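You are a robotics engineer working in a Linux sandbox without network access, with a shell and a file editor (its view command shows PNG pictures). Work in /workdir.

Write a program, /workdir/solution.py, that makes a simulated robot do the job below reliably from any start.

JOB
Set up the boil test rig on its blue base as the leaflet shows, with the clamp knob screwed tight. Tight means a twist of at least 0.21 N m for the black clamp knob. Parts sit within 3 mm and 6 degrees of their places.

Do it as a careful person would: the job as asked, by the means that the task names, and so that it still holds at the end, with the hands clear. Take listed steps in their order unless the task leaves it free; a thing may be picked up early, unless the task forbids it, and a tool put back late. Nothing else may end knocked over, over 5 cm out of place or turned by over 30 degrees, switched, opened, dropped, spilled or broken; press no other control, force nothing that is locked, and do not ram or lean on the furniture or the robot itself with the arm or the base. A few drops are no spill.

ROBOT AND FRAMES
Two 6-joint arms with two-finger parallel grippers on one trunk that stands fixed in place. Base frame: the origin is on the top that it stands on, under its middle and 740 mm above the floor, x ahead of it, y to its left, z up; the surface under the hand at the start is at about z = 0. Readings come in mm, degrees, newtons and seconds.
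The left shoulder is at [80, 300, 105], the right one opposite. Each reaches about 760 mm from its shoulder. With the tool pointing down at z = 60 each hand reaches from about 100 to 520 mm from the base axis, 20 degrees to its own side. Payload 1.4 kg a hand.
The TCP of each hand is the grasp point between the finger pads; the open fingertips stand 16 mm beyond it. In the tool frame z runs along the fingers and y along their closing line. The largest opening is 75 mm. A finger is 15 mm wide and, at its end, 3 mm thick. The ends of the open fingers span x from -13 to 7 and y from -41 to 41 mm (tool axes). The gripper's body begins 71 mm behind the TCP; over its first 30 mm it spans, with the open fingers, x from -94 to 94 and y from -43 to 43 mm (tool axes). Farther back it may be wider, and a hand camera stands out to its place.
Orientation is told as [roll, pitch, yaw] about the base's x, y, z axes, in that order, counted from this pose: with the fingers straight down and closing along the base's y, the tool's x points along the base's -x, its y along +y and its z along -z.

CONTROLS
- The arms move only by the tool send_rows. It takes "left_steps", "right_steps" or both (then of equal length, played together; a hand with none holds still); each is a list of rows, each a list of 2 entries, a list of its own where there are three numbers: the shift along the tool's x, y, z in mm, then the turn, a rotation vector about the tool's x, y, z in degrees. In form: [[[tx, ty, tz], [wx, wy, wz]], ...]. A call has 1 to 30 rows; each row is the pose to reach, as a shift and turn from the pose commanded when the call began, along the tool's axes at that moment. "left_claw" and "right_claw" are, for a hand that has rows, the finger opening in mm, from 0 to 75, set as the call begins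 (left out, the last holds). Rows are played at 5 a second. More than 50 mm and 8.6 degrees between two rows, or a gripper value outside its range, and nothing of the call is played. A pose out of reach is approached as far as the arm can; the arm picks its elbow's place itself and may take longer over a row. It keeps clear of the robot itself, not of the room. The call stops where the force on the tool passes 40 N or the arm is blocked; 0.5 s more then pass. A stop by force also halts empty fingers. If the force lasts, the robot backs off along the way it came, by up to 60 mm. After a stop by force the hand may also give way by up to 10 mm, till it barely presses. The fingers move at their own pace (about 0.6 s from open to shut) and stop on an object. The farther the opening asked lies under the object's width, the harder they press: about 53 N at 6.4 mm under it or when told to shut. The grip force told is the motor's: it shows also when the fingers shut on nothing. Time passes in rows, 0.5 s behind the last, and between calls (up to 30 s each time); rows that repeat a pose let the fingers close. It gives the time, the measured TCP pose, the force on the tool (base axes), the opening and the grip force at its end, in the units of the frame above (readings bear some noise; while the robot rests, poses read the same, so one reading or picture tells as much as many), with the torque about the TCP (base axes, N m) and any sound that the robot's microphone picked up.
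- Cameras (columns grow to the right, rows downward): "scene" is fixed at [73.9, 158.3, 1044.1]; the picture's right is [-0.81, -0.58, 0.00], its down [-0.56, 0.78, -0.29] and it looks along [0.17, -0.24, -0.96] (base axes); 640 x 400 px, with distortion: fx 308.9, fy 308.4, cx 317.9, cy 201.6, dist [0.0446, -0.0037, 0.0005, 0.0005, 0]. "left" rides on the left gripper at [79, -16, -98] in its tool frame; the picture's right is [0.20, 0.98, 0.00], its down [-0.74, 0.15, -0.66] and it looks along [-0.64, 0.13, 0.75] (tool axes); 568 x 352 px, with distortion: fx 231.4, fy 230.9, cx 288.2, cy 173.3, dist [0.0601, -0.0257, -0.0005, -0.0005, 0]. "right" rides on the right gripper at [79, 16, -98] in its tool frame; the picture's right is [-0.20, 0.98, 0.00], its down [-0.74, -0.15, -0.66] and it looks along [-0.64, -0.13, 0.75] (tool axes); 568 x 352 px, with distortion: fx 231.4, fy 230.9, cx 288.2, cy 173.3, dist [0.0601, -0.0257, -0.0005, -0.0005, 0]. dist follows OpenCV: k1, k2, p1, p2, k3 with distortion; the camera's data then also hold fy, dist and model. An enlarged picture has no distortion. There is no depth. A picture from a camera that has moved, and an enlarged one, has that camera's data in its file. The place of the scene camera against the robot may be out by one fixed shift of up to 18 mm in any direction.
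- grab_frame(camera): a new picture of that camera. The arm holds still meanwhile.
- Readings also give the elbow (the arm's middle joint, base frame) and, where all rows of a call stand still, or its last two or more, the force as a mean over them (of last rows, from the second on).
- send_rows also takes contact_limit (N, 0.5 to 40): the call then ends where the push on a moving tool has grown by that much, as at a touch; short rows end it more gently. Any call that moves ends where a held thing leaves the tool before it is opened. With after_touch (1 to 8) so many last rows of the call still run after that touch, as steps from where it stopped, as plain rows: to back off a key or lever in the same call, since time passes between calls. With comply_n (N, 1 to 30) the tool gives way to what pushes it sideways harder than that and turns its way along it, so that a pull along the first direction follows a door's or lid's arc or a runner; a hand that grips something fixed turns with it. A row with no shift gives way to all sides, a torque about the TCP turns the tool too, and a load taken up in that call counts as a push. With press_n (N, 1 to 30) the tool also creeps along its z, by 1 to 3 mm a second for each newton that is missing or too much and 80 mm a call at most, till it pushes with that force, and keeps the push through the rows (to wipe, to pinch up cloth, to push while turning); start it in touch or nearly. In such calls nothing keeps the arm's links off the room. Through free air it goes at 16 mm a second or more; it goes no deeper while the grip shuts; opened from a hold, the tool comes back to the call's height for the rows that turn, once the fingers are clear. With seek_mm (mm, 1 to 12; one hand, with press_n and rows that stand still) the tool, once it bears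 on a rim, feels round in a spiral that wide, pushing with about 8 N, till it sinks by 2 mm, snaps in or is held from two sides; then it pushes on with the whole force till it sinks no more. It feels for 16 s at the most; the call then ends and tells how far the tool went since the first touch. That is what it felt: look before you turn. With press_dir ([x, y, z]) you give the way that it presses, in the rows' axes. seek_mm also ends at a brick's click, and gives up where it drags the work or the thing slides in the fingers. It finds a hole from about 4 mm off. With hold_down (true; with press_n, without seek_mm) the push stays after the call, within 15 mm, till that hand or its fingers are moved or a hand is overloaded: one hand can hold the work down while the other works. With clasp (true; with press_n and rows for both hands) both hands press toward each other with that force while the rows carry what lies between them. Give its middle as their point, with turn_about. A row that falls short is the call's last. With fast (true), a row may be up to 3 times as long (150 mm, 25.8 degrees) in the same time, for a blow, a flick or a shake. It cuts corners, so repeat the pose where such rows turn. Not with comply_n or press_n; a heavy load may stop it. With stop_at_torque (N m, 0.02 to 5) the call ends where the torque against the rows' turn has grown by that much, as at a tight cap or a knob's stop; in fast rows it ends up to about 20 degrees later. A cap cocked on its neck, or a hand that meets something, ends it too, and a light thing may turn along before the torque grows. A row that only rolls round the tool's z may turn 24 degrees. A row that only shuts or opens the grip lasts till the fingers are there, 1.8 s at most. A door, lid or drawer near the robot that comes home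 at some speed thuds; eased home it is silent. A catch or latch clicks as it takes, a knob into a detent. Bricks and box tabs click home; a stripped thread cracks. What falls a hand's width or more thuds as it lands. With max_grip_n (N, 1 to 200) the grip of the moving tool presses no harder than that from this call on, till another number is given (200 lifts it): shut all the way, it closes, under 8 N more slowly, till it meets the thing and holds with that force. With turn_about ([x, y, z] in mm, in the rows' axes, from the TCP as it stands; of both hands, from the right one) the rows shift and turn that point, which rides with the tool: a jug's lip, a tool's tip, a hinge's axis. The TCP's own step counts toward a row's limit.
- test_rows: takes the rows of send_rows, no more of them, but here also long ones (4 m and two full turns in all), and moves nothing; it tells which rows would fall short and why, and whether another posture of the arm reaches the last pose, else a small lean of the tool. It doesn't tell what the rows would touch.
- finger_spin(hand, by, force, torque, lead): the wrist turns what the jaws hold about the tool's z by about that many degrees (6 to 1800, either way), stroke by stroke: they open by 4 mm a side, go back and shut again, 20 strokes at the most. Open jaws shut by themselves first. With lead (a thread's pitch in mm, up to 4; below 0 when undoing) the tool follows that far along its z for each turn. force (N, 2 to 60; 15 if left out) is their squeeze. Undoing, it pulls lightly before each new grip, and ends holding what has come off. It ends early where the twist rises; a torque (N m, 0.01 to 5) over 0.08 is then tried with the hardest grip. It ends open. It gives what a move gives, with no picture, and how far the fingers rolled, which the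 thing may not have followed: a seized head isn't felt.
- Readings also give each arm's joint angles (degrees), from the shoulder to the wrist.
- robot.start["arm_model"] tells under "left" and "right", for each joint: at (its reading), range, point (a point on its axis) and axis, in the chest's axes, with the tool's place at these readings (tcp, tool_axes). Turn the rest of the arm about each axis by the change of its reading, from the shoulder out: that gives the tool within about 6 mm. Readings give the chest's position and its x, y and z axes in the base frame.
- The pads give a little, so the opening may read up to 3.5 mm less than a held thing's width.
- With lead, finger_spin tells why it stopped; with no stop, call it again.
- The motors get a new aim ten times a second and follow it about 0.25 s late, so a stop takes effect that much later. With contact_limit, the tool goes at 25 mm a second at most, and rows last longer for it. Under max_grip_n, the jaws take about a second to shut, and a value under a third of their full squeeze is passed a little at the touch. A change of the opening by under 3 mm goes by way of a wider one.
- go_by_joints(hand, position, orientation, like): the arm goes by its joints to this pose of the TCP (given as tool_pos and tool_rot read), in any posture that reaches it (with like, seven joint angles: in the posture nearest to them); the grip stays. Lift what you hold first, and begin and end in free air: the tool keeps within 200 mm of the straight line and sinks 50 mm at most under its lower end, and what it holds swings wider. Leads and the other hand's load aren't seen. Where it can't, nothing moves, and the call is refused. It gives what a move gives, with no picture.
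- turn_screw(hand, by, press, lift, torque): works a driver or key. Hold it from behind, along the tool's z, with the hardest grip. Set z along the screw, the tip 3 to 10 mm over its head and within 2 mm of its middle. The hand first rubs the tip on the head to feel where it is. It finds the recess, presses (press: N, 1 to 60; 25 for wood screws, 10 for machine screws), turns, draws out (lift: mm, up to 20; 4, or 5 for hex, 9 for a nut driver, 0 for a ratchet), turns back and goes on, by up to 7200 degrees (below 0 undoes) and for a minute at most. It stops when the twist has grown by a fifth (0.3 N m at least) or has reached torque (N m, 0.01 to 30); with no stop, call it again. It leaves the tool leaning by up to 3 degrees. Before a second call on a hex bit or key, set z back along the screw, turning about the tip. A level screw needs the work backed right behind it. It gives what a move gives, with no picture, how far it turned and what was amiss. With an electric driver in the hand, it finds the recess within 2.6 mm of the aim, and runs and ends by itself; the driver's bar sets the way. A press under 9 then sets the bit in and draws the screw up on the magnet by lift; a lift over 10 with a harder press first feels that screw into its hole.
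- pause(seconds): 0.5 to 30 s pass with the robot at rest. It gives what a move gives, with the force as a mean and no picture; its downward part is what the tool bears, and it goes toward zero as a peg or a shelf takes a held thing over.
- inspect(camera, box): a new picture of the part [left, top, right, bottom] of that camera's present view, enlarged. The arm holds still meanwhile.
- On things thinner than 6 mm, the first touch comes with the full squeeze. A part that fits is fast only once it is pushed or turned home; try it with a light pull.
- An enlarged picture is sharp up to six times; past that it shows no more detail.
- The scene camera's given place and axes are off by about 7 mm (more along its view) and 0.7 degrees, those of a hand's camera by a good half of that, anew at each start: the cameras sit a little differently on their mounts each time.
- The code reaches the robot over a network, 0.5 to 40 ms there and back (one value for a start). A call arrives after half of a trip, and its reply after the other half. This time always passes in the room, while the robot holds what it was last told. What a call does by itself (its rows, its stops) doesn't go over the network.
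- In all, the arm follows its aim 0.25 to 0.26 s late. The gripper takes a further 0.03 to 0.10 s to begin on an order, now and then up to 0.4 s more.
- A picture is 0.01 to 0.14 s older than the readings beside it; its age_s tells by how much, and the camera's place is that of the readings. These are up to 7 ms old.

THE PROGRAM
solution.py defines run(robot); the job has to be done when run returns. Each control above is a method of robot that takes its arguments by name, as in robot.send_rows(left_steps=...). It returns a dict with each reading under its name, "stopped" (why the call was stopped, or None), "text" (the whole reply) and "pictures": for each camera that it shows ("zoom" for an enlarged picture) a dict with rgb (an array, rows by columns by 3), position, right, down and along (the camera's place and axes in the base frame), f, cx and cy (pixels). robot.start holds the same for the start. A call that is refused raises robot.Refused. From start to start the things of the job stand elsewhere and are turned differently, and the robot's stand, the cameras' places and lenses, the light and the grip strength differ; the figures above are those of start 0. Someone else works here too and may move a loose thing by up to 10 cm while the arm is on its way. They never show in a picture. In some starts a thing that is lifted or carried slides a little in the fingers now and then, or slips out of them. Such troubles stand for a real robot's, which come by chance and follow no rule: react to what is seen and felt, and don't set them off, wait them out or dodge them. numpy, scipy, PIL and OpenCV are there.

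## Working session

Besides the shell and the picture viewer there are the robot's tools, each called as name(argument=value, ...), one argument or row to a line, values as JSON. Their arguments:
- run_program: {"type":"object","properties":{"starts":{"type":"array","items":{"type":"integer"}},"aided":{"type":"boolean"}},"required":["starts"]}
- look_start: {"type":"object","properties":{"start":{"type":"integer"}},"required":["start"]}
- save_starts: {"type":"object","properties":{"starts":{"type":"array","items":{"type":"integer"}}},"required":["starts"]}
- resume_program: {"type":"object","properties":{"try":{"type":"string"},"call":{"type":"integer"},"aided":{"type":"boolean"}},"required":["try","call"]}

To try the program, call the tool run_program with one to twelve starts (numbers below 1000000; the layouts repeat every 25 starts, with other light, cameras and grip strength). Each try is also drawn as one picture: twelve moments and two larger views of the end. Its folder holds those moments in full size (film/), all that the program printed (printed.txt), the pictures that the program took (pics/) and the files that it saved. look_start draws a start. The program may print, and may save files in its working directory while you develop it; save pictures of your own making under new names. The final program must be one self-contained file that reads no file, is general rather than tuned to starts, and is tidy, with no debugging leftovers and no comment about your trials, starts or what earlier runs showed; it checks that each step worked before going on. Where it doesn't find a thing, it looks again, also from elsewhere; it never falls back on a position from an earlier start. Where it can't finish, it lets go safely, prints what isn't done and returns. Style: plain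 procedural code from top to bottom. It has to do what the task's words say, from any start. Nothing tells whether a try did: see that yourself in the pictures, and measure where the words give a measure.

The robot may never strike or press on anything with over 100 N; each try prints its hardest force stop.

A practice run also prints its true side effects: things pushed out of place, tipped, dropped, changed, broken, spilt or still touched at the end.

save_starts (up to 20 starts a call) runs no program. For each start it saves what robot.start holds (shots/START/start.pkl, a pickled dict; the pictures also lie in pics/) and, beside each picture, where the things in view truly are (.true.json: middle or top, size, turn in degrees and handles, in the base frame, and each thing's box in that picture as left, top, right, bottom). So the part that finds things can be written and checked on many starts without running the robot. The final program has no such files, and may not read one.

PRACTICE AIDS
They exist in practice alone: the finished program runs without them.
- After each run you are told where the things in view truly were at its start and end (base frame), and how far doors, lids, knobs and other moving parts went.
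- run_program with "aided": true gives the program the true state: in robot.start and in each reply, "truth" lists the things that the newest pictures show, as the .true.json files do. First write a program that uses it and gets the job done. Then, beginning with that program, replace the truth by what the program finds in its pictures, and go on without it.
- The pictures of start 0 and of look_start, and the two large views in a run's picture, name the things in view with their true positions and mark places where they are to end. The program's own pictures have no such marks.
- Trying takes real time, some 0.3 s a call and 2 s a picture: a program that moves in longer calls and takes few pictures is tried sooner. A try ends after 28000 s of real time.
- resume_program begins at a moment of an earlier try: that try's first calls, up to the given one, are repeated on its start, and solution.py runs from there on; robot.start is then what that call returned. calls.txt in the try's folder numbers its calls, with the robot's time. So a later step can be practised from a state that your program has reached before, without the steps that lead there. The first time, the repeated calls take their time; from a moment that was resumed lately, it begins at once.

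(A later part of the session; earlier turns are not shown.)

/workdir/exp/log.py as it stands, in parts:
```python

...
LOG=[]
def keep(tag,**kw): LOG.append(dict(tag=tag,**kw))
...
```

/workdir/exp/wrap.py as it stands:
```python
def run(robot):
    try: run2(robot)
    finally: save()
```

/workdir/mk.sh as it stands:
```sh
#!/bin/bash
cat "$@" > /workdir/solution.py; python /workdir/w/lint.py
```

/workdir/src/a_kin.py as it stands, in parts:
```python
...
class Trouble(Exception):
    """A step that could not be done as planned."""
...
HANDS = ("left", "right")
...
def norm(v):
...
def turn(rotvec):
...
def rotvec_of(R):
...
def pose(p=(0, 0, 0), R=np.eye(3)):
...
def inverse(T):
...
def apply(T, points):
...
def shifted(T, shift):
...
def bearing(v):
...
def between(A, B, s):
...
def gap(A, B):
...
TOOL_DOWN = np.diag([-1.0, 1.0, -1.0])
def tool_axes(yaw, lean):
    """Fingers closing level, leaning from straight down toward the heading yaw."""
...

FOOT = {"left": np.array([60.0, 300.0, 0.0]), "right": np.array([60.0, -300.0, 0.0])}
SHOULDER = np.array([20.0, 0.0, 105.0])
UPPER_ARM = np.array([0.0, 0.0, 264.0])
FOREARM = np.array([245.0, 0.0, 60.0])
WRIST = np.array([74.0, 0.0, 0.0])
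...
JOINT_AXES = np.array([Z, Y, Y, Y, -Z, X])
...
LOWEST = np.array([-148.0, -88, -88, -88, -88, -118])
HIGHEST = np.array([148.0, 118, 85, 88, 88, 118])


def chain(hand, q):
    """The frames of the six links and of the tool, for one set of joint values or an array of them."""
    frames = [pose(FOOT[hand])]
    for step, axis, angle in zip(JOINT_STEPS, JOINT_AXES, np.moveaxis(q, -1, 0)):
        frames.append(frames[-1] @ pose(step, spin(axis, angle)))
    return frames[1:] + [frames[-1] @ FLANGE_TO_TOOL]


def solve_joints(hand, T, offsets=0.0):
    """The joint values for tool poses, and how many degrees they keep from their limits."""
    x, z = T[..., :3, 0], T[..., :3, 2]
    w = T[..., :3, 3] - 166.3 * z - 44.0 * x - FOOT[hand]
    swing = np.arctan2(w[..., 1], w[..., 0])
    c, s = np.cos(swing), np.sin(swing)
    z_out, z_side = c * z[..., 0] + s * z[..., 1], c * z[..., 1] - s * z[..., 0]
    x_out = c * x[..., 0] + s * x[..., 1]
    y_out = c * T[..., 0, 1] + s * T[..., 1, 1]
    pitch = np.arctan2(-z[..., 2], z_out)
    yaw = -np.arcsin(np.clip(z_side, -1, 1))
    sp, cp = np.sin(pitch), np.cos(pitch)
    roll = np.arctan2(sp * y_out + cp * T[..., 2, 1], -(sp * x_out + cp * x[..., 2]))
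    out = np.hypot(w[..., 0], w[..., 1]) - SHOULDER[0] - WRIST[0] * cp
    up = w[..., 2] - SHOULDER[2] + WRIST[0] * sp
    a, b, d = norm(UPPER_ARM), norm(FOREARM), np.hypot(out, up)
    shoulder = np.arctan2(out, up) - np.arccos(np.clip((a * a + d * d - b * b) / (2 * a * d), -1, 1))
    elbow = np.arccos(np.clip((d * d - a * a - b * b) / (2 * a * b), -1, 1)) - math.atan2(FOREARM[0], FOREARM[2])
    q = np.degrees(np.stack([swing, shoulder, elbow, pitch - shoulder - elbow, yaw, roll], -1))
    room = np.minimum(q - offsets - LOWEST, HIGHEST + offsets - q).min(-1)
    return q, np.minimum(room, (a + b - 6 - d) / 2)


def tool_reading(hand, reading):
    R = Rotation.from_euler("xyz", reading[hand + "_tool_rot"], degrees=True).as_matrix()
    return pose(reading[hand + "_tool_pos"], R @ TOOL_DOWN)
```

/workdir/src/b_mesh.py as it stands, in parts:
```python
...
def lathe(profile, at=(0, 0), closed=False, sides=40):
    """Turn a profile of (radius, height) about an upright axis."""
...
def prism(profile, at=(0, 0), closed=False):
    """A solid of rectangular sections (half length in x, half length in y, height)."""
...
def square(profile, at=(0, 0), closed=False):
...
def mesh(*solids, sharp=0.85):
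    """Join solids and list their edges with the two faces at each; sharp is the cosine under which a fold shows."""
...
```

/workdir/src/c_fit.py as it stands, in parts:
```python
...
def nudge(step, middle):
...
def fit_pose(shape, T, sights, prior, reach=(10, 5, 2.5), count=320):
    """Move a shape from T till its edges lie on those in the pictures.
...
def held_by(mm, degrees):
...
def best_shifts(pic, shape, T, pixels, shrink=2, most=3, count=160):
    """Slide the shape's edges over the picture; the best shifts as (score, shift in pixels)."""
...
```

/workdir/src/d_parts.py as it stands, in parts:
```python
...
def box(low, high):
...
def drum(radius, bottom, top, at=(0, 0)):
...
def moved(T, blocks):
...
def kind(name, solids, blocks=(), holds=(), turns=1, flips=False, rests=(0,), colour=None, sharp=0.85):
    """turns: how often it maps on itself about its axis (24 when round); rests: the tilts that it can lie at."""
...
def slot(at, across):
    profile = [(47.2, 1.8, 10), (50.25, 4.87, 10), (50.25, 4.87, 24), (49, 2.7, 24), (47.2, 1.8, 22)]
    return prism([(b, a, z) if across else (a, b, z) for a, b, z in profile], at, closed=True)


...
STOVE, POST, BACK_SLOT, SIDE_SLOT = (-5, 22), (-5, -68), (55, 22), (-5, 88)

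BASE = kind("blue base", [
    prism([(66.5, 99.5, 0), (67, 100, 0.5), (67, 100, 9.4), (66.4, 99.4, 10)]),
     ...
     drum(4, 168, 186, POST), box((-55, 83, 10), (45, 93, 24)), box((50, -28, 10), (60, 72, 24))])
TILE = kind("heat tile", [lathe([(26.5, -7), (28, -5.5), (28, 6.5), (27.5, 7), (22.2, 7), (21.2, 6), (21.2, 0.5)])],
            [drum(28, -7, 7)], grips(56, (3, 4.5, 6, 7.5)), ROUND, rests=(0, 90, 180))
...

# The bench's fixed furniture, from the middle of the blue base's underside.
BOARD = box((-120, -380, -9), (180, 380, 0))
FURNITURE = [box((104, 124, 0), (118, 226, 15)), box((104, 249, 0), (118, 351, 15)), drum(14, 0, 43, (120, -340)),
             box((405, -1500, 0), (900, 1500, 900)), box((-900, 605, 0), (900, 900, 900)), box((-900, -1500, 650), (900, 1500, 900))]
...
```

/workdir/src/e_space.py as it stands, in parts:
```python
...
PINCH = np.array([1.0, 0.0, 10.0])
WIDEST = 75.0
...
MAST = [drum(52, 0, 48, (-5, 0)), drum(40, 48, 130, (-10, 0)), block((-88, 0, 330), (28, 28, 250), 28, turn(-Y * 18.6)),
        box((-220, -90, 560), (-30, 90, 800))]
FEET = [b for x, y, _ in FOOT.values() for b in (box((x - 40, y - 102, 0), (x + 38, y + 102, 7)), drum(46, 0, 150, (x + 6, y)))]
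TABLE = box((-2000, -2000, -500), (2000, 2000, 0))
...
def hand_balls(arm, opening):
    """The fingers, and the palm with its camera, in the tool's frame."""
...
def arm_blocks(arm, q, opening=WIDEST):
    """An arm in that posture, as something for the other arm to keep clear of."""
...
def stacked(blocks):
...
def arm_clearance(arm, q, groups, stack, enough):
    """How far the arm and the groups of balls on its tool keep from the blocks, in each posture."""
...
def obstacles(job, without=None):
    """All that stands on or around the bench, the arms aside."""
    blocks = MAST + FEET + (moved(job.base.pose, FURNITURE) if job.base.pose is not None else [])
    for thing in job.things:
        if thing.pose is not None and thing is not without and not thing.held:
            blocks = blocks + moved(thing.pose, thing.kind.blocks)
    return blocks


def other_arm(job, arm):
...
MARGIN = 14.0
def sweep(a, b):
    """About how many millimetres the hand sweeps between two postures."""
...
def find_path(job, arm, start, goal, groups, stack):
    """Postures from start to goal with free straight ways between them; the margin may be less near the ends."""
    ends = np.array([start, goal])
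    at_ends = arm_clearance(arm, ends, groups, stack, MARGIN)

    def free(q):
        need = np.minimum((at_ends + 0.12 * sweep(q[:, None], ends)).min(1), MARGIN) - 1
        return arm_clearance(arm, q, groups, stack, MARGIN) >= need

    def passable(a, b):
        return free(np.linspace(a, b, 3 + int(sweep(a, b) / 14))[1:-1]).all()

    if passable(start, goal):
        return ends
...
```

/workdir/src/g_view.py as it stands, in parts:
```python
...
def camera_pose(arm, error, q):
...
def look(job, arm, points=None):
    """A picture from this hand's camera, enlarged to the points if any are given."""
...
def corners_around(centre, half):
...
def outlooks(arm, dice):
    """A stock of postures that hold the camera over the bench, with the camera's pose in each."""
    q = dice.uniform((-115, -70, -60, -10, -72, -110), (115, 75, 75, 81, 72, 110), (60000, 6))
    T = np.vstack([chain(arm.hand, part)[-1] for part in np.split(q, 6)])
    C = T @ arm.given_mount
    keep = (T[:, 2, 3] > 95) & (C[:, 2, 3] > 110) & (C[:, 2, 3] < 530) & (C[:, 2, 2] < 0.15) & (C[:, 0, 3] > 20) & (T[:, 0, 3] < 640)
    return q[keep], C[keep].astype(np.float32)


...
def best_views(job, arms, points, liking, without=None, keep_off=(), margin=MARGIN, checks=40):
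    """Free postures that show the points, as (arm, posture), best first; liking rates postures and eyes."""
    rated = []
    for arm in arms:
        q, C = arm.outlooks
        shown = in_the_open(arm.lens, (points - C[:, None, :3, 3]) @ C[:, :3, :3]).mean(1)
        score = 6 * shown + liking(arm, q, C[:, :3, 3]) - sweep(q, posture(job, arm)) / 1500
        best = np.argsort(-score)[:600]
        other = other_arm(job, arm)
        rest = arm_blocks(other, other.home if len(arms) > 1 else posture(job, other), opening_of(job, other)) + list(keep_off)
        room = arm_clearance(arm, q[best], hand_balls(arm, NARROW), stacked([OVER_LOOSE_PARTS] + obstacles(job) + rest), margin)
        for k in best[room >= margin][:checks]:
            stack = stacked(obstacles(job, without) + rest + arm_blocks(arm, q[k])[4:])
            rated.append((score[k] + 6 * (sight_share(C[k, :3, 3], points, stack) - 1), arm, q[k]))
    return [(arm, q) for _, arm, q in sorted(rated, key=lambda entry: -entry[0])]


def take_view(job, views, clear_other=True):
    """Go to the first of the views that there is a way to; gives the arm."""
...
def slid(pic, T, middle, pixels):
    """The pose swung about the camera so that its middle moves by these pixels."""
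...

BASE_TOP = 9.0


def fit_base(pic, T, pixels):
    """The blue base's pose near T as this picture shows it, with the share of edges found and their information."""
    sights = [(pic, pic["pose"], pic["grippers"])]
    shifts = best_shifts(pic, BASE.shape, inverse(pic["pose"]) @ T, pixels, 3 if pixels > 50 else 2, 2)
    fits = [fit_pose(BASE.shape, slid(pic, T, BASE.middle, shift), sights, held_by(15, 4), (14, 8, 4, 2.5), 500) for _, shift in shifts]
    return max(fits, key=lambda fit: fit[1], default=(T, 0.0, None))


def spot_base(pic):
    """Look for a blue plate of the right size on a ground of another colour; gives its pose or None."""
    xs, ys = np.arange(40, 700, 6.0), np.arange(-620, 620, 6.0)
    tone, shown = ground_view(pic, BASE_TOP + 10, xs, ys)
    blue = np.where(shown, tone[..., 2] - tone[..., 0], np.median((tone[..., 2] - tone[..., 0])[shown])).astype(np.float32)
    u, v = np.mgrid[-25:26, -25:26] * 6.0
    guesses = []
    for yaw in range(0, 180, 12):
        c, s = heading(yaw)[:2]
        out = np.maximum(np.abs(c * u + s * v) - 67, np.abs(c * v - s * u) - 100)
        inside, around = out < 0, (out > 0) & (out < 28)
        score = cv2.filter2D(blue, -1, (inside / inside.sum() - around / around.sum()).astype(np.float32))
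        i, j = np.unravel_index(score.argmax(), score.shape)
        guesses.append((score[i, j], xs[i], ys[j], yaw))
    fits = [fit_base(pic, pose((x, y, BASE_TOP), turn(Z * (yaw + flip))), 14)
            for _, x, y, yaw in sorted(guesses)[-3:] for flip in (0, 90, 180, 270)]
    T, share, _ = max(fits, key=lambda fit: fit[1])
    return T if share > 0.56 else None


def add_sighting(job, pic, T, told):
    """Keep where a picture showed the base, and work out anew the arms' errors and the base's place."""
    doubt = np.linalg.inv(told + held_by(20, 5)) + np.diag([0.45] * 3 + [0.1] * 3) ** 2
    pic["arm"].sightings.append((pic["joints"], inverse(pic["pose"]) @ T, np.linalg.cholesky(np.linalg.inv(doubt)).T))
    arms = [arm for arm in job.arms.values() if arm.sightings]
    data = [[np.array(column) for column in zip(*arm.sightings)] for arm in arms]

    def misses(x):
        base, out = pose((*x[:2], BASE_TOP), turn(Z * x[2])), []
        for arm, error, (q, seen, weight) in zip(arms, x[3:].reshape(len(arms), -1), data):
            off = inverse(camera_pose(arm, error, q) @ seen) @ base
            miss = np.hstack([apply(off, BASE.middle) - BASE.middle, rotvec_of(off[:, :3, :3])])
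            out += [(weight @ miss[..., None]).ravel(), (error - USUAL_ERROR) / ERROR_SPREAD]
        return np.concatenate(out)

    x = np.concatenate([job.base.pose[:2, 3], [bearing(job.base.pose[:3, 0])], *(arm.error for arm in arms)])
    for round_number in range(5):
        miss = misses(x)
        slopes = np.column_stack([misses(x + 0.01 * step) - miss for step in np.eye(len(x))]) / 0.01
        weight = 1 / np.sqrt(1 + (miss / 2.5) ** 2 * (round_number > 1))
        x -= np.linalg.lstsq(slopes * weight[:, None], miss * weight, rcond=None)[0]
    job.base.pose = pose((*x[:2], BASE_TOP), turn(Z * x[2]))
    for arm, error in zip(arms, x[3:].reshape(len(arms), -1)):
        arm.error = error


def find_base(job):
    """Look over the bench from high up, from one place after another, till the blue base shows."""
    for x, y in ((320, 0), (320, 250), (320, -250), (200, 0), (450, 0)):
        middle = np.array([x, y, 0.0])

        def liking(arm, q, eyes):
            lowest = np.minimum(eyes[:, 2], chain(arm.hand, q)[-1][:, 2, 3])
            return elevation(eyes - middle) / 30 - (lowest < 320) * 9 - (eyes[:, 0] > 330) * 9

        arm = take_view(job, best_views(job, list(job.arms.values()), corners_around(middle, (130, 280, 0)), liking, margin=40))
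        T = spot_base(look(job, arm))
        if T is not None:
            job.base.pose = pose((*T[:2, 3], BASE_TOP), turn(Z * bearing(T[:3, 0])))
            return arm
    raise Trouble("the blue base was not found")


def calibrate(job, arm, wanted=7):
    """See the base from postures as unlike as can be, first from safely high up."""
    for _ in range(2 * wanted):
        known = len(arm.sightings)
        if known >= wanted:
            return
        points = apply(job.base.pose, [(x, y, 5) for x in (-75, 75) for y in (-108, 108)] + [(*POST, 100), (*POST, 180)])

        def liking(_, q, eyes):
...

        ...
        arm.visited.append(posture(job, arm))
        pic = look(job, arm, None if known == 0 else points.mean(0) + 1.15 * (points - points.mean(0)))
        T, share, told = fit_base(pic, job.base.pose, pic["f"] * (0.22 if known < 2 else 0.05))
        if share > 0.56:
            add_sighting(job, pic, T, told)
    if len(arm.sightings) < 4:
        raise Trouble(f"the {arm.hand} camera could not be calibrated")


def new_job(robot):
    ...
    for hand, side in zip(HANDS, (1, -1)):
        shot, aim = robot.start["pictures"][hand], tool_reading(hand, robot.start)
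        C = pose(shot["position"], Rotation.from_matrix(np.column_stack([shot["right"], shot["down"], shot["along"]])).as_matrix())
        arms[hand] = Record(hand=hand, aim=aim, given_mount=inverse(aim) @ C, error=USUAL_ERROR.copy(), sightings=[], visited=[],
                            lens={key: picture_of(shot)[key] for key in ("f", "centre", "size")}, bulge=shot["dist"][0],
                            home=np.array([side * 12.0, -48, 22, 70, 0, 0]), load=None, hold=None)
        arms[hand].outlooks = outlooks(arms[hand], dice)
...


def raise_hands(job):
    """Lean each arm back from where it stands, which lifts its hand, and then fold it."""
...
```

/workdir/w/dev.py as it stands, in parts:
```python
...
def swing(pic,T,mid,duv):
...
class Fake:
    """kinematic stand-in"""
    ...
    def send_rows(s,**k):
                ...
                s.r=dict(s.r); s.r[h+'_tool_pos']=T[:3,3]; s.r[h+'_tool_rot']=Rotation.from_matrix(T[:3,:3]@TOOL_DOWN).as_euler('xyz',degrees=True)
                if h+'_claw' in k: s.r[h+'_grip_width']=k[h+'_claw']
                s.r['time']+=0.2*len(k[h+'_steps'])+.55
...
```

```bash
cd /workdir
python - <<'E'
import re
p='src/a_kin.py'; s=open(p).read()
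s=s.replace('''FOOT = {"left": np.array([60.0, 300.0, 0.0]), "right": np.array([60.0, -300.0, 0.0])}
''','''FOOT = {"left": pose([60, 300, 0]), "right": pose([60, -300, 0])}
''')
s=s.replace('''HIGHEST = np.array([148.0, 118, 85, 88, 88, 118])
''','''HIGHEST = np.array([148.0, 118, 85, 88, 88, 118])
LINK_MASSES = ((1.47, (0, 0, 132)), (0.98, (122, 0, 54)), (0.47, (55, 0, 30)), (0.4, (30, 0, 0)), (0.6, (85, 0, 0)))
LEAST_WRIST_REACH = 60.0
''')
s=s.replace("def chain(hand, q):","def chain(foot, q):").replace("frames = [pose(FOOT[hand])]","frames = [foot]")
s=s.replace('''def solve_joints(hand, T, offsets=0.0):
    """The joint values for tool poses, and how many degrees they keep from their limits."""
    x, z = T[..., :3, 0], T[..., :3, 2]
    w = T[..., :3, 3] - 166.3 * z - 44.0 * x - FOOT[hand]
''','''def wrist_reach(q):
    """How far the wrist stands out from the swing axis; near it, a tool pose no longer tells the swing."""
    a, b, c = np.moveaxis(np.radians(np.cumsum(q[..., 1:4], -1)), -1, 0)
    return SHOULDER[0] + UPPER_ARM[2] * np.sin(a) + FOREARM[0] * np.cos(b) + FOREARM[2] * np.sin(b) + WRIST[0] * np.cos(c)


def weight_torques(q):
    """The torques of the arm's own weight on its joints, in N m."""
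    frames = chain(np.eye(4), q)
    torques, mass, moment = np.zeros(q.shape), 0.0, 0.0
    for joint in range(5, 0, -1):
        kg, centre = LINK_MASSES[joint - 1]
        mass, moment = mass + kg, moment + kg * apply(frames[joint], centre)
        lever = moment - mass * frames[joint][..., :3, 3]
        torques[..., joint] = (np.cross(lever, -0.00981 * Z) * (frames[joint][..., :3, :3] @ JOINT_AXES[joint])).sum(-1)
    return torques


def solve_joints(foot, T, offsets=0.0):
    """The joint values for tool poses, and about how many degrees they keep from their limits."""
    T = inverse(foot) @ T
    x, z = T[..., :3, 0], T[..., :3, 2]
    w = T[..., :3, 3] - 166.3 * z - 44.0 * x
''')
s=s.replace("    return q, np.minimum(room, (a + b - 6 - d) / 2)","    return q, np.minimum(room, np.minimum(a + b - 6 - d, wrist_reach(q) - LEAST_WRIST_REACH) / 2)")
s=s[:s.index("def tool_reading")]+'''def joint_reading(hand, reading):
    a, side = reading[hand + "_joint angles"], -1 if hand == "left" else 1
    return np.array([side * a[0], a[1], a[3] - 90, a[4], side * (a[5] - 90), side * a[6]])


def tool_reading(hand, reading):
    R = Rotation.from_euler("xyz", reading[hand + "_tool_rot"], degrees=True).as_matrix()
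    return pose(reading[hand + "_tool_pos"], R @ TOOL_DOWN)
'''
open(p,'w').write(s)

p='src/d_parts.py'; s=open(p).read()
s=s.replace("[(47.2, 1.8, 10), (50.25, 4.87, 10), (50.25, 4.87, 24), (49, 2.7, 24), (47.2, 1.8, 22)]","[(47.2, 1.8, 14), (50.1, 4.85, 14), (50.1, 4.85, 28), (49, 2.7, 28), (47.2, 1.8, 26)]")
a=s.index('BASE = kind('); b=s.index('TILE = kind(')
s=s[:a]+'''BASE_SOLIDS = [
    prism([(67 - back, 100 - back, z) for back, z in ((1.4, 4.3), (0.4, 4.7), (0, 5.7), (0, 12.5), (0.4, 13.5), (1.4, 13.9))]),
    lathe([(29.2, 14), (31.5, 14), (31.5, 17.5), (30.2, 17.5), (29.2, 16.5)], STOVE, closed=True),
    square([(7, 14), (7, 166.3), (4.5, 171.5)], POST), lathe([(3.7, 171.5), (3.7, 185), (2.7, 186)], POST, sides=16),
    slot(SIDE_SLOT, False), slot(BACK_SLOT, True)]
BASE = kind("blue base", BASE_SOLIDS,
            [box((-67, -100, 0), (67, 100, 14)), drum(32, 14, 18, STOVE), box((-12, -75, 14), (2, -61, 171)),
             drum(4, 171, 186, POST), box((-55, 83, 14), (45, 93, 28)), box((50, -28, 14), (60, 72, 28))])
BENCH = mesh(*BASE_SOLIDS, prism([(150, 380, -9), (150, 380, 0)], (30, 0)))
'''+s[b:]
s=s.replace("# The bench's fixed furniture, from the middle of the blue base's underside.","# The bench's fixed furniture, from the point on the board under the middle of the blue base.")
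open(p,'w').write(s)

p='src/e_space.py'; s=open(p).read()
s=s.replace("chain(arm.hand, q)","chain(arm.foot, q)")
s=s.replace('''FEET = [b for x, y, _ in FOOT.values() for b in (box((x - 40, y - 102, 0), (x + 38, y + 102, 7)), drum(46, 0, 150, (x + 6, y)))]''','''FOOT_BLOCKS = [box((-40, -102, 0), (38, 102, 7)), drum(46, 0, 150, (6, 0))]''')
s=s.replace('''    blocks = MAST + FEET + (moved(job.base.pose, FURNITURE) if job.base.pose is not None else [])
''','''    blocks = MAST + [b for arm in job.arms.values() for b in moved(arm.foot, FOOT_BLOCKS)]
    blocks += moved(job.base.pose, FURNITURE) if job.base.pose is not None else []
''').replace("blocks = blocks + moved(thing.pose, thing.kind.blocks)","blocks += moved(thing.pose, thing.kind.blocks)")
s=s.replace('''        return arm_clearance(arm, q, groups, stack, MARGIN) >= need
''','''        return (arm_clearance(arm, q, groups, stack, MARGIN) >= need) & (wrist_reach(q) >= least_reach)
''').replace('''    at_ends = arm_clearance(arm, ends, groups, stack, MARGIN)
''','''    at_ends = arm_clearance(arm, ends, groups, stack, MARGIN)
    least_reach = min(LEAST_WRIST_REACH, wrist_reach(ends).min() - 2)
''')
open(p,'w').write(s)
E
cat > src/f_motion.py <<'E'


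# ---------------------------------------------------------------- moving the arms
# The readings are off by what calibration finds: the joints' offsets and their sag, the true place of the
# arm's foot and the camera's seat. Plans are made in true postures and turned into read ones to be played.

OFFSETS, SAG, FOOT_SEAT, CAMERA_SEAT = slice(0, 6), slice(6, 12), slice(12, 18), slice(18, 24)
USUAL_ERROR = np.array([0.0] * 6 + [0, 0.04, 0.12, 0.3, 0.65, 0] + [0.0] * 12)
ERROR_SPREAD = np.array([0.4, 0.6, 0.8, 3.5, 2, 3] + [0.001, 0.03, 0.05, 0.2, 0.3, 0.001]
                        + [20, 12, 8, 1, 1.5, 1] + [4.0] * 3 + [0.4] * 3)
JOINT_PLAY = np.array([0, 0.16, 0, 0, 0.12, 0])
STICTION = np.array([0.12, 0.2, 0.24, 0.7, 0.5, 0.55])
OVER_LOOSE_PARTS = box((-2000, -2000, -500), (2000, 2000, 62))
NARROW = 10.0


def joint_errors(error, q):
    load = weight_torques(q)
    return error[OFFSETS] + error[SAG] * load + JOINT_PLAY * np.tanh(load / 0.05)


def true_foot(arm, error):
    return FOOT[arm.hand] @ nudge(error[FOOT_SEAT], np.zeros(3))


def true_tool(arm, error, q):
    return chain(true_foot(arm, error), q + joint_errors(error, q))[-1]


def read_joints(job, arm):
    return joint_reading(arm.hand, job.reading)


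def tool_pose(job, arm):
    return true_tool(arm, arm.error, read_joints(job, arm))


def reach(arm, T):
    return solve_joints(arm.foot, T, arm.error[OFFSETS])


def posture(job, arm):
    q = read_joints(job, arm)
    return q + joint_errors(arm.error, q)


def as_read(arm, q):
    return q - joint_errors(arm.error, q - joint_errors(arm.error, q))


def opening_of(job, arm):
    return job.reading[arm.hand + "_grip_width"]


def play(job, arm, aims, claw=None, **options):
    """Send the joints through the aims; tells whether they got through without a stop."""
    if claw is not None:
        options[arm.hand + "_claw"] = float(np.clip(claw, 0, WIDEST))
    aims = np.clip(aims, LOWEST - 1.5, HIGHEST + 1.5)
    aims = np.vstack([np.linspace(arm.aim, aims[0], 2 + int(sweep(arm.aim, aims[0]) / 25))[1:-1], aims])
    for first in range(0, len(aims), 30):
        part = aims[first:first + 30]
        poses = chain(FOOT[arm.hand], np.vstack([arm.aim, part]))[-1]
        rows = [[step[:3, 3].tolist(), rotvec_of(step[:3, :3]).tolist()] for step in inverse(poses[0]) @ poses[1:]]
        job.reading = job.robot.send_rows(**{arm.hand + "_steps": rows}, **options)
        if job.reading["stopped"]:
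            arm.aim, arm.way = read_joints(job, arm), np.zeros(6)
            return False
        arm.aim = part[-1]
    return True


def paced(q, mm, degrees):
    """Pick rows from a fine run of postures, starting and ending gently."""
    poses = chain(np.eye(4), q)[-1]
    turns = np.linalg.norm(rotvec_of(poses[1:, :3, :3] @ np.swapaxes(poses[:-1, :3, :3], 1, 2)), axis=1)
    shifts = np.linalg.norm(np.diff(poses[:, :3, 3], axis=0), axis=1)
    cost = np.cumsum(np.max([shifts / mm, turns / degrees, np.abs(np.diff(q, axis=0)).max(1) / 9], 0))
    shares = np.cumsum([0.45] + [1.0] * math.ceil(cost[-1] - 0.8) + [0.35])
    return q[[*np.minimum(np.searchsorted(cost, shares / shares[-1] * cost[-1]) + 1, len(q) - 1)[:-1], -1]]


def tool_groups(arm, opening):
    """The balls that ride on the tool, with those of what it holds."""
    load = [np.column_stack([apply(arm.hold, arm.load.kind.skin), np.full(len(arm.load.kind.skin), 3.0)])] if arm.load else []
    return hand_balls(arm, opening) + load


def transit_stack(job, arm):
    other = other_arm(job, arm)
    return stacked([OVER_LOOSE_PARTS] + obstacles(job) + arm_blocks(other, posture(job, other), opening_of(job, other)))


def travel(job, arm, goal, claw=None):
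    """Go to a posture through free air, above all that may lie loose."""
    groups = tool_groups(arm, max(opening_of(job, arm), claw or 0))
    route = find_path(job, arm, posture(job, arm), goal, groups, transit_stack(job, arm))
    fine = as_read(arm, np.vstack([np.linspace(a, b, 3 + int(sweep(a, b) / 2)) for a, b in zip(route, route[1:])]))
    aims = paced(fine, *((30, 6) if arm.load else (40, 7.2)))
    done = play(job, arm, np.vstack([aims, aims[-1]]), claw)
    arm.way = np.clip((route[-1] - route[-2]) / (2 * STICTION), -1, 1)
    if not done or sweep(read_joints(job, arm), aims[-1]) > 30:
        raise Trouble(f"the {arm.hand} arm was stopped on its way: {job.reading['stopped']}")


def go_home(job, arm):
    if sweep(posture(job, arm), arm.home) > 40:
        travel(job, arm, arm.home)


def glide(job, arm, T, step=20.0, rest=0, **options):
    """Move the tool straight to a true pose. The aim keeps its lead, and leaps the stiction of a joint that turns back."""
    now, start = tool_pose(job, arm), read_joints(job, arm)
    count = max(1, math.ceil(max(np.divide(gap(now, T), (step, min(step / 2.5, 5))))))
    path = as_read(arm, reach(arm, np.array([between(now, T, k / count) for k in range(count + 1)]))[0])
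    aims, lead = [], arm.aim - start - STICTION * arm.way
    for before, q in zip(path, path[1:]):
        arm.way = np.clip(arm.way + (q - before) / (0.08 * STICTION), -1, 1)
        aims.append(start + q - path[0] + lead + STICTION * arm.way)
    return play(job, arm, np.array(aims + aims[-1:] * rest), **options)
E
python - <<'E'
p='/workdir/src/g_view.py'; s=open(p).read()
s=s.replace("chain(arm.hand, part)","chain(arm.foot, part)").replace("chain(arm.hand, q)","chain(arm.foot, q)")
s=s.replace("(T[:, 0, 3] < 640)\n","(T[:, 0, 3] < 640)\n    keep &= wrist_reach(q) > LEAST_WRIST_REACH + 15\n")
s=s.replace("    return q[keep], C[keep].astype(np.float32)","    return q[keep], (inverse(arm.foot) @ C[keep]).astype(np.float32)")
s=s.replace('with the camera\'s pose in each."""','with the camera\'s pose from the foot in each."""')
s=s.replace("        q, C = arm.outlooks\n","        q, C = arm.outlooks[0], arm.foot.astype(np.float32) @ arm.outlooks[1]\n")
a=s.index("def fit_base("); b=s.index("def spot_base(")
s=s[:a]+'''def fit_base(pics, T, pixels):
    """The base's pose near T as these pictures from one place show it, the share of edges found and their information."""
    sights = [(pic, pic["pose"], pic["grippers"]) for pic in pics]
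    shifts = best_shifts(pics[0], BASE.shape, inverse(pics[0]["pose"]) @ T, pixels, 3 if pixels > 50 else 2, 2)
    fits = [fit_pose(BASE.shape, slid(pics[0], T, BASE.middle, shift), sights[:1], held_by(15, 4), (14, 8, 4, 2.5), 500)
            for _, shift in shifts]
    T, share, _ = max(fits, key=lambda fit: fit[1], default=(T, 0.0, None))
    T, _, told = fit_pose(BENCH, T, sights, held_by(15, 4), (6, 3.5, 2), 1200)
    return T, share, told


'''+s[b:]
s=s.replace("BASE_TOP + 10","BASE_TOP + 14").replace("fit_base(pic, pose(","fit_base([pic], pose(").replace("BASE_TOP","BOARD_TOP")
a=s.index("def add_sighting("); b=s.index("def find_base(")
s=s[:a]+'''def add_sighting(job, pic, T, told):
    """Keep where a picture showed the base, and work out anew the arms' errors and the base's place."""
    doubt = np.linalg.inv(told + held_by(20, 5)) + np.diag([0.5] * 3 + [0.12] * 3) ** 2
    pic["arm"].sightings.append((pic["joints"], inverse(pic["pose"]) @ T, np.linalg.cholesky(np.linalg.inv(doubt)).T))
    arms = [arm for arm in job.arms.values() if arm.sightings]
    data = [[np.array(column) for column in zip(*arm.sightings)] for arm in arms]
    middle = BENCH["middle"]

    def misses(x):
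        base, seen_off, usual_off = pose((*x[:2], BOARD_TOP), turn(Z * x[2])), [], []
        for arm, error, (q, seen, weight) in zip(arms, x[3:].reshape(len(arms), -1), data):
            off = inverse(camera_pose(arm, error, q) @ seen) @ base
            seen_off.append((weight @ np.hstack([apply(off, middle) - middle, rotvec_of(off[:, :3, :3])])[..., None])[..., 0])
            tips_off = true_tool(arm, error, WORK_POSTURES) - chain(FOOT[arm.hand], WORK_POSTURES)[-1]
            usual_off += [(error - USUAL_ERROR) / ERROR_SPREAD, tips_off[:, :3, 3].ravel() / 7]
        return np.concatenate([np.vstack(seen_off).ravel()] + usual_off)

    x = np.concatenate([job.base.pose[:2, 3], [bearing(job.base.pose[:3, 0])], *(arm.error for arm in arms)])
    count = sum(len(arm.sightings) for arm in arms)
    for round_number in range(5):
        miss = misses(x)
        slopes = np.column_stack([misses(x + 0.01 * step) - miss for step in np.eye(len(x))]) / 0.01
        weight = np.ones(len(miss))
        if round_number > 1:
            weight[:6 * count] = np.repeat(1 / np.sqrt(1 + (miss[:6 * count].reshape(-1, 6) ** 2).mean(1) / 2), 6)
        x -= np.linalg.lstsq(slopes * weight[:, None], miss * weight, rcond=None)[0]
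    job.base.pose = pose((*x[:2], BOARD_TOP), turn(Z * x[2]))
    for arm, error in zip(arms, x[3:].reshape(len(arms), -1)):
        arm.error, arm.foot = error, true_foot(arm, error)


'''+s[b:]
s=s.replace("BOARD_TOP = 9.0\n","BOARD_TOP = 9.0\n# The fingertips lie within millimetres of their reading where the hands mostly work.\nWORK_POSTURES = np.array([(swing, *bend, 0, 0) for swing in (-45, 45) for bend in ((-2, 30, 62), (42, -14, 62))], float)\n")
s=s.replace('''        pic = look(job, arm, None if known == 0 else points.mean(0) + 1.15 * (points - points.mean(0)))
        T, share, told = fit_base(pic, job.base.pose, pic["f"] * (0.22 if known < 2 else 0.05))
        if share > 0.56:
            add_sighting(job, pic, T, told)
''','''        pics = [look(job, arm, points.mean(0) + (1.6 if known < 2 else 1.15) * (points - points.mean(0))), look(job, arm)]
        T, share, told = fit_base(pics, job.base.pose, pics[0]["f"] * (0.22 if known < 2 else 0.05))
        if share > 0.56:
            add_sighting(job, pics[0], T, told)
''')
s=s.replace('''        shot, aim = robot.start["pictures"][hand], tool_reading(hand, robot.start)''','''        shot, aim = robot.start["pictures"][hand], joint_reading(hand, robot.start)''')
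s=s.replace('''Record(hand=hand, aim=aim, given_mount=inverse(aim) @ C, error=USUAL_ERROR.copy(), sightings=[], visited=[],''','''Record(hand=hand, aim=aim, way=np.zeros(6), foot=FOOT[hand], error=USUAL_ERROR.copy(), sightings=[], visited=[],
                            given_mount=inverse(chain(FOOT[hand], aim)[-1]) @ C,''')
s=s.replace("[side * 12.0, -48, 22, 70, 0, 0]","[side * 12.0, -44, 20, 68, 0, 0]")
open(p,'w').write(s)
E
cd w && cat > t6.py <<'E'
exec(open('dev.py').read())
print(chain(FOOT['left'],WORK_POSTURES)[-1][:,:3,3],wrist_reach(np.array([12.0, -44, 20, 68, 0, 0])),chain(FOOT['left'],np.array([12.0, -44, 20, 68, 0, 0]))[-1][:3,3])
print(weight_torques(np.array([-38.,-36,56,32,-60,113])))
arm=Record(hand='left')
for off,sag,foot in (([-.18,.23,-.7,4.22,.91,.54],[0,.08,.13,.12,.84,0],[17.7,2.6,-3.5,-.13,-.8,0]),([-.06,.38,-.2,5.01,.43,-2.1],[0,.04,.17,.34,1.5,0],[23.9,2.1,-3.1,-.13,-1.47,0]),([-.03,.16,-.83,2.79,-.07,.88],[0,.06,.17,.36,.87,0],[12.9,.2,-2.3,0,-.74,0])):
    e=np.r_[off,sag,foot,[0]*6]; print((true_tool(arm,e,WORK_POSTURES)-chain(FOOT['left'],WORK_POSTURES)[-1])[:,:3,3].round(1).tolist())
E
python t6.py
```

```text
[[209.4  150.6   66.5 ]
 [340.82  19.18  -1.15]
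 [209.4  449.4   66.5 ]
 [340.82 580.82  -1.15]] 89.25577396177414 [234.42 337.07 250.79]
[0.   0.95 5.8  0.9  0.42 0.  ]
[[2.1, 13.3, 0.5], [1.5, 14.0, -2.8], [6.1, -11.8, -0.1], [6.3, -13.7, -3.9]]
[[2.4, 17.6, 1.2], [3.2, 18.3, 1.1], [6.8, -17.4, 0.7], [7.8, -18.7, 0.1]]
[[3.9, 9.4, 0.1], [3.8, 10.3, -2.4], [2.8, -7.9, 0.1], [2.8, -9.0, -2.4]]
```

```bash
cd /workdir/w && cat > t6.py <<'E'
exec(open('dev.py').read())
WP=np.array([[0,25,-16,81,0,0],[0,30,-5,65,0,0],[0,-2,30,62,0,0],[0,50,-40,80,0,0.]]); print(chain(FOOT['left'],WP)[-1][:,:3,3])
arm=Record(hand='left')
for off,sag,foot in (([-.18,.23,-.7,4.22,.91,.54],[0,.08,.13,.12,.84,0],[17.7,2.6,-3.5,-.13,-.8,0]),([-.06,.38,-.2,5.01,.43,-2.1],[0,.04,.17,.34,1.5,0],[23.9,2.1,-3.1,-.13,-1.47,0]),([-.03,.16,-.83,2.79,-.07,.88],[0,.06,.17,.36,.87,0],[12.9,.2,-2.3,0,-.74,0])):
    e=np.r_[off,sag,foot,[0]*6]; print((true_tool(arm,e,WP)-chain(FOOT['left'],WP)[-1])[:,:3,3].round(1).tolist())
E
python t6.py
```

```text
[[398.94 300.   124.9 ]
 [415.4  300.    44.17]
 [271.28 300.    66.5 ]
 [489.93 300.    50.94]]
[[-1.1, -0.4, -0.6], [-1.5, -0.6, -0.9], [-1.1, -0.1, 1.0], [-1.7, -0.8, -2.5]]
[[-2.5, -0.8, 3.2], [-2.5, -1.0, 3.2], [-2.7, -0.8, 2.4], [-1.9, -1.1, 3.3]]
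[[-0.3, 0.9, -0.1], [-0.5, 0.9, -0.4], [-0.3, 1.0, 0.8], [-0.6, 0.9, -1.5]]
```

```bash
cd /workdir && python - <<'E'
p='/workdir/src/g_view.py'; s=open(p).read()
a=s.index("# The fingertips lie"); b=s.index("\n\n",a)
s=s[:a]+"# Straight ahead of the shoulder, pointing down, the fingertips lie within millimetres of their reading.\nWORK_POSTURES = np.array([(0, 25, -16, 81, 0, 0), (0, -2, 30, 62, 0, 0)], float)"+s[b:]
s=s.replace("tips_off[:, :3, 3].ravel() / 7","tips_off[:, :3, 3].ravel() / 4")
open(p,'w').write(s)
E
cat > exp/e7.py <<'E'
def run2(robot):
    job=new_job(robot); raise_hands(job)
    arm=find_base(job)
    for a in (arm,other_arm(job,arm)): calibrate(job,a)
    B=job.base.pose; print('base',B[:3,3],bearing(B[:3,0]),job.reading['time'])
    for a in job.arms.values():
        q,seen,W=[np.array(c) for c in zip(*a.sightings)]; off=inverse(camera_pose(a,a.error,q)@seen)@B
        m=np.hstack([apply(off,BENCH['middle'])-BENCH['middle'],rotvec_of(off[:,:3,:3])]); print(len(a.visited),len(q),np.abs(m).max(0))
    job.leaflet.pose=shifted(job.base.pose,[195,-25,-9]); arm=job.arms['right']; rng=np.random.default_rng(1)
    go_home(job,other_arm(job,arm)); goal=B[:3,3]+[-10,-220,130]
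    def log(tag,T): keep('move',kind=tag,T=T,now=tool_pose(job,arm),q=read_joints(job,arm),aim=arm.aim,way=arm.way,want=as_read(arm,reach(arm,T)[0]))
    for yaw,lean in ((20,25),(70,40),(-30,45)):
        T0=pose(goal,tool_axes(yaw,lean)); q,room=reach(arm,shifted(T0,30*Z))
        if room<4: continue
        travel(job,arm,q); log('travel',shifted(T0,30*Z)); glide(job,arm,T0); log('down',T0)
        for n in range(4):
            T=T0@nudge(rng.normal(size=6)*[2,2,2,.5,.5,.5],PINCH)
            for k in range(4): glide(job,arm,T); log('set%d'%k,T)
            for k in range(3): T=shifted(T,-5*Z); glide(job,arm,T); log('in%d'%k,T)
            glide(job,arm,shifted(T0,20*Z)); log('up',shifted(T0,20*Z)); glide(job,arm,T0); log('down',T0)
E
./mk.sh src/[a-g]_*.py exp/log.py exp/wrap.py exp/e7.py; cd w; cat > t7.py <<'E'
exec(open('dev.py').read())
r=Fake(16); 
def send(s,**k):
    for h in HANDS:
        if h+'_steps' in k:
            T0=tool_reading(h,s.r); prev=T0; assert len(k[h+'_steps'])<=30
            for t,w in k[h+'_steps']:
                T=T0@pose(t,turn(w)); g=gap(prev,T); assert g[0]<50 and g[1]<8.6,g; prev=T
E
python - <<'E'
s=open('/workdir/w/dev.py').read()
s=s.replace("""                if h+'_claw' in k:""","""                q=solve_joints(FOOT[h],T)[0]; m=-1 if h=='left' else 1; s.r[h+'_joint angles']=[m*q[0],q[1],0,q[2]+90,q[3],m*q[4]+90,m*q[5]]
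                if h+'_claw' in k:""")
open('/workdir/w/dev.py','w').write(s)
E
cat > t7.py <<'E'
exec(open('dev.py').read())
job=new_job(Fake(16)); raise_hands(job); job.base.pose=pose([314,-20,9]); arm=job.arms['right']
T0=pose([304,-240,139],tool_axes(20,25)); travel(job,arm,reach(arm,shifted(T0,30*Z))[0]); glide(job,arm,T0); print(gap(tool_pose(job,arm),T0))
pic=look(job,arm); add_sighting(job,pic,job.base.pose,held_by(1,1)); print(arm.error)
take_view(job,best_views(job,[arm],corners_around([314,-20,9],(50,50,0)),lambda a,q,e:0*q[:,0]))
E
python t7.py
```

```text
(3.092094670806257, 0.9802061692690083)
[-0.   -0.06 -0.03  0.55  0.05 -0.05 -0.    0.04  0.12  0.3   0.65 -0.    5.62  0.07  0.76 -0.07 -0.37 -0.   -0.07 -0.92  0.42  0.02 -0.   -0.  ]
```

run_program(
  starts=[16,12,2],
)

```text
start 16: the program ran to its end; ended at 181 s after 165 calls; force stops 0; side effects: none; picture: runs/014_start16/film.png
truly, at the start (base frame, mm): round heat tile middle [294.0, 382.0, 12.0], turned -82.0 degrees; brass test burner middle [402.0, 402.0, 11.0], turned 50.0 degrees; white wick roll middle [573.0, 262.0, 15.0], turned -167.0 degrees; copper simmer ring middle [140.0, 161.0, 6.0], turned 154.0 degrees; black spacer middle [155.0, -346.0, 30.0], turned -84.0 degrees; black spacer middle [304.0, -449.0, 12.0], turned -177.0 degrees; red pot ring middle [481.0, -434.0, 15.0], turned 140.0 degrees; small test pot middle [176.0, 269.0, 30.0], turned -171.0 degrees; cork lid middle [111.0, 2.0, 9.0], turned -7.0 degrees; orange probe bung middle [277.0, -532.0, 9.0], turned -143.0 degrees; green probe arm middle [390.0, -198.0, 19.0], turned 173.0 degrees; dial thermometer middle [178.0, -254.0, 30.0], turned 120.0 degrees; draft screen middle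 [425.0, 155.0, 54.0], turned -90.0 degrees; draft screen middle [425.0, 280.0, 54.0], turned -90.0 degrees; blue rig base middle [314.0, -20.0, 102.0], turned -90.0 degrees; boil test rig board middle [344.0, -20.0, 25.0], turned -90.0 degrees
truly, at the end (base frame, mm): round heat tile middle [294.0, 382.0, 12.0], turned -82.0 degrees; brass test burner middle [402.0, 402.0, 11.0], turned 50.0 degrees; white wick roll middle [573.0, 262.0, 15.0], turned -167.0 degrees; copper simmer ring middle [140.0, 161.0, 6.0], turned 154.0 degrees; black spacer middle [155.0, -346.0, 30.0], turned -84.0 degrees; black spacer middle [304.0, -449.0, 12.0], turned -177.0 degrees; red pot ring middle [481.0, -434.0, 15.0], turned 140.0 degrees; small test pot middle [176.0, 269.0, 30.0], turned -171.0 degrees; cork lid middle [111.0, 2.0, 9.0], turned -7.0 degrees; orange probe bung middle [277.0, -532.0, 9.0], turned -143.0 degrees; green probe arm middle [390.0, -198.0, 19.0], turned 173.0 degrees; draft screen middle [425.0, 155.0, 54.0], turned -90.0 degrees; draft screen middle [425.0, 280.0, 54.0], turned -90.0 degrees; black clamp knob middle [256.0, -319.0, 20.0], turned -117.0 degrees; blue rig base middle [314.0, -20.0, 102.0], turned -90.0 degrees; boil test rig board middle [344.0, -20.0, 25.0], turned -90.0 degrees
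base [315.63 -18.95   9.  ] -0.08021070329292761 79.0
7 7 [1.46 0.45 0.92 0.14 0.4  0.13]
7 7 [1.54 0.94 0.58 0.23 0.2  0.31]

start 12: the program ran to its end; ended at 158 s after 129 calls; force stops 0; side effects: none; picture: runs/014_start12/film.png
truly, at the start (base frame, mm): round heat tile middle [135.0, 67.0, 7.0], turned -178.0 degrees; brass test burner middle [366.0, 24.0, 20.0], turned 124.0 degrees; white wick roll middle [125.0, -80.0, 15.0], turned 71.0 degrees; copper simmer ring middle [196.0, -190.0, 15.0], turned 94.0 degrees; black spacer middle [417.0, -181.0, 39.0], turned 99.0 degrees; black spacer middle [203.0, -16.0, 39.0], turned -6.0 degrees; red pot ring middle [428.0, -490.0, 19.0], turned -177.0 degrees; small test pot middle [242.0, 285.0, 30.0], turned -179.0 degrees; cork lid middle [273.0, 90.0, 18.0], turned -151.0 degrees; orange probe bung middle [553.0, -441.0, 9.0], turned -109.0 degrees; green probe arm middle [387.0, -269.0, 19.0], turned 158.0 degrees; dial thermometer middle [140.0, -429.0, 12.0], turned 126.0 degrees; draft screen middle [425.0, 55.0, 54.0], turned -90.0 degrees; draft screen middle [425.0, 180.0, 54.0], turned -90.0 degrees; black clamp knob middle [412.0, -585.0, 11.0], turned 150.0 degrees; teal pack towel middle [165.0, -862.0, 21.0]
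truly, at the end (base frame, mm): round heat tile middle [135.0, 67.0, 7.0], turned -178.0 degrees; brass test burner middle [366.0, 24.0, 20.0], turned 124.0 degrees; copper simmer ring middle [196.0, -190.0, 15.0], turned 94.0 degrees; black spacer middle [417.0, -181.0, 39.0], turned 99.0 degrees; black spacer middle [203.0, -16.0, 39.0], turned -6.0 degrees; red pot ring middle [428.0, -490.0, 19.0], turned -177.0 degrees; small test pot middle [242.0, 285.0, 30.0], turned -179.0 degrees; cork lid middle [273.0, 90.0, 18.0], turned -151.0 degrees; orange probe bung middle [553.0, -441.0, 9.0], turned -109.0 degrees; green probe arm middle [387.0, -269.0, 19.0], turned 158.0 degrees; dial thermometer middle [140.0, -429.0, 12.0], turned 126.0 degrees; draft screen middle [425.0, 55.0, 54.0], turned -90.0 degrees; draft screen middle [425.0, 180.0, 54.0], turned -90.0 degrees; black clamp knob middle [412.0, -585.0, 11.0], turned 150.0 degrees; blue rig base middle [314.0, -120.0, 102.0], turned -90.0 degrees; boil test rig board middle [344.0, -120.0, 25.0], turned -90.0 degrees
base [ 313.6  -120.16    9.  ] 0.08042018003928625 89.7
7 7 [0.92 1.17 0.74 0.13 0.13 0.21]
7 7 [0.66 0.28 0.51 0.12 0.12 0.16]

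start 2: the program ran to its end; ended at 190 s after 165 calls; force stops 0; side effects: none; picture: runs/014_start2/film.png
truly, at the start (base frame, mm): round heat tile middle [359.0, 419.0, 16.0], turned 87.0 degrees; brass test burner middle [374.0, 350.0, 20.0], turned -108.0 degrees; white wick roll middle [520.0, 316.0, 11.0], turned 90.0 degrees; copper simmer ring middle [399.0, -78.0, 15.0], turned -82.0 degrees; black spacer middle [268.0, -282.0, 39.0], turned -163.0 degrees; red pot ring middle [39.0, -140.0, 10.0], turned 6.0 degrees; small test pot middle [130.0, 162.0, 25.0], turned -16.0 degrees; cork lid middle [361.0, 511.0, 9.0], turned -54.0 degrees; orange probe bung middle [199.0, 8.0, 18.0], turned 139.0 degrees; green probe arm middle [470.0, -257.0, 19.0], turned -89.0 degrees; dial thermometer middle [180.0, -67.0, 21.0], turned -147.0 degrees; draft screen middle [425.0, 255.0, 54.0], turned -90.0 degrees; draft screen middle [425.0, 380.0, 54.0], turned -90.0 degrees; black clamp knob middle [216.0, -361.0, 11.0], turned 31.0 degrees; boil test rig board middle [344.0, 80.0, 25.0], turned -90.0 degrees; blue rig base middle [314.0, 80.0, 102.0], turned -90.0 degrees
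truly, at the end (base frame, mm): round heat tile middle [359.0, 419.0, 16.0], turned 87.0 degrees; brass test burner middle [374.0, 350.0, 20.0], turned -108.0 degrees; white wick roll middle [520.0, 316.0, 11.0], turned 90.0 degrees; copper simmer ring middle [399.0, -78.0, 15.0], turned -82.0 degrees; black spacer middle [318.0, -261.0, 39.0], turned -28.0 degrees; black spacer middle [268.0, -282.0, 39.0], turned -163.0 degrees; red pot ring middle [39.0, -140.0, 10.0], turned 6.0 degrees; small test pot middle [130.0, 162.0, 25.0], turned -16.0 degrees; cork lid middle [361.0, 511.0, 9.0], turned -54.0 degrees; orange probe bung middle [199.0, 8.0, 18.0], turned 139.0 degrees; green probe arm middle [470.0, -257.0, 19.0], turned -89.0 degrees; dial thermometer middle [180.0, -67.0, 21.0], turned -147.0 degrees; draft screen middle [425.0, 255.0, 54.0], turned -90.0 degrees; draft screen middle [425.0, 380.0, 54.0], turned -90.0 degrees; black clamp knob middle [216.0, -361.0, 11.0], turned 31.0 degrees; blue rig base middle [314.0, 80.0, 102.0], turned -90.0 degrees
base [314.15  80.13   9.  ] 0.16189209582671382 84.4
7 7 [1.27 1.11 0.32 0.08 0.07 0.21]
7 7 [0.59 0.97 0.48 0.2  0.17 0.15]
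```

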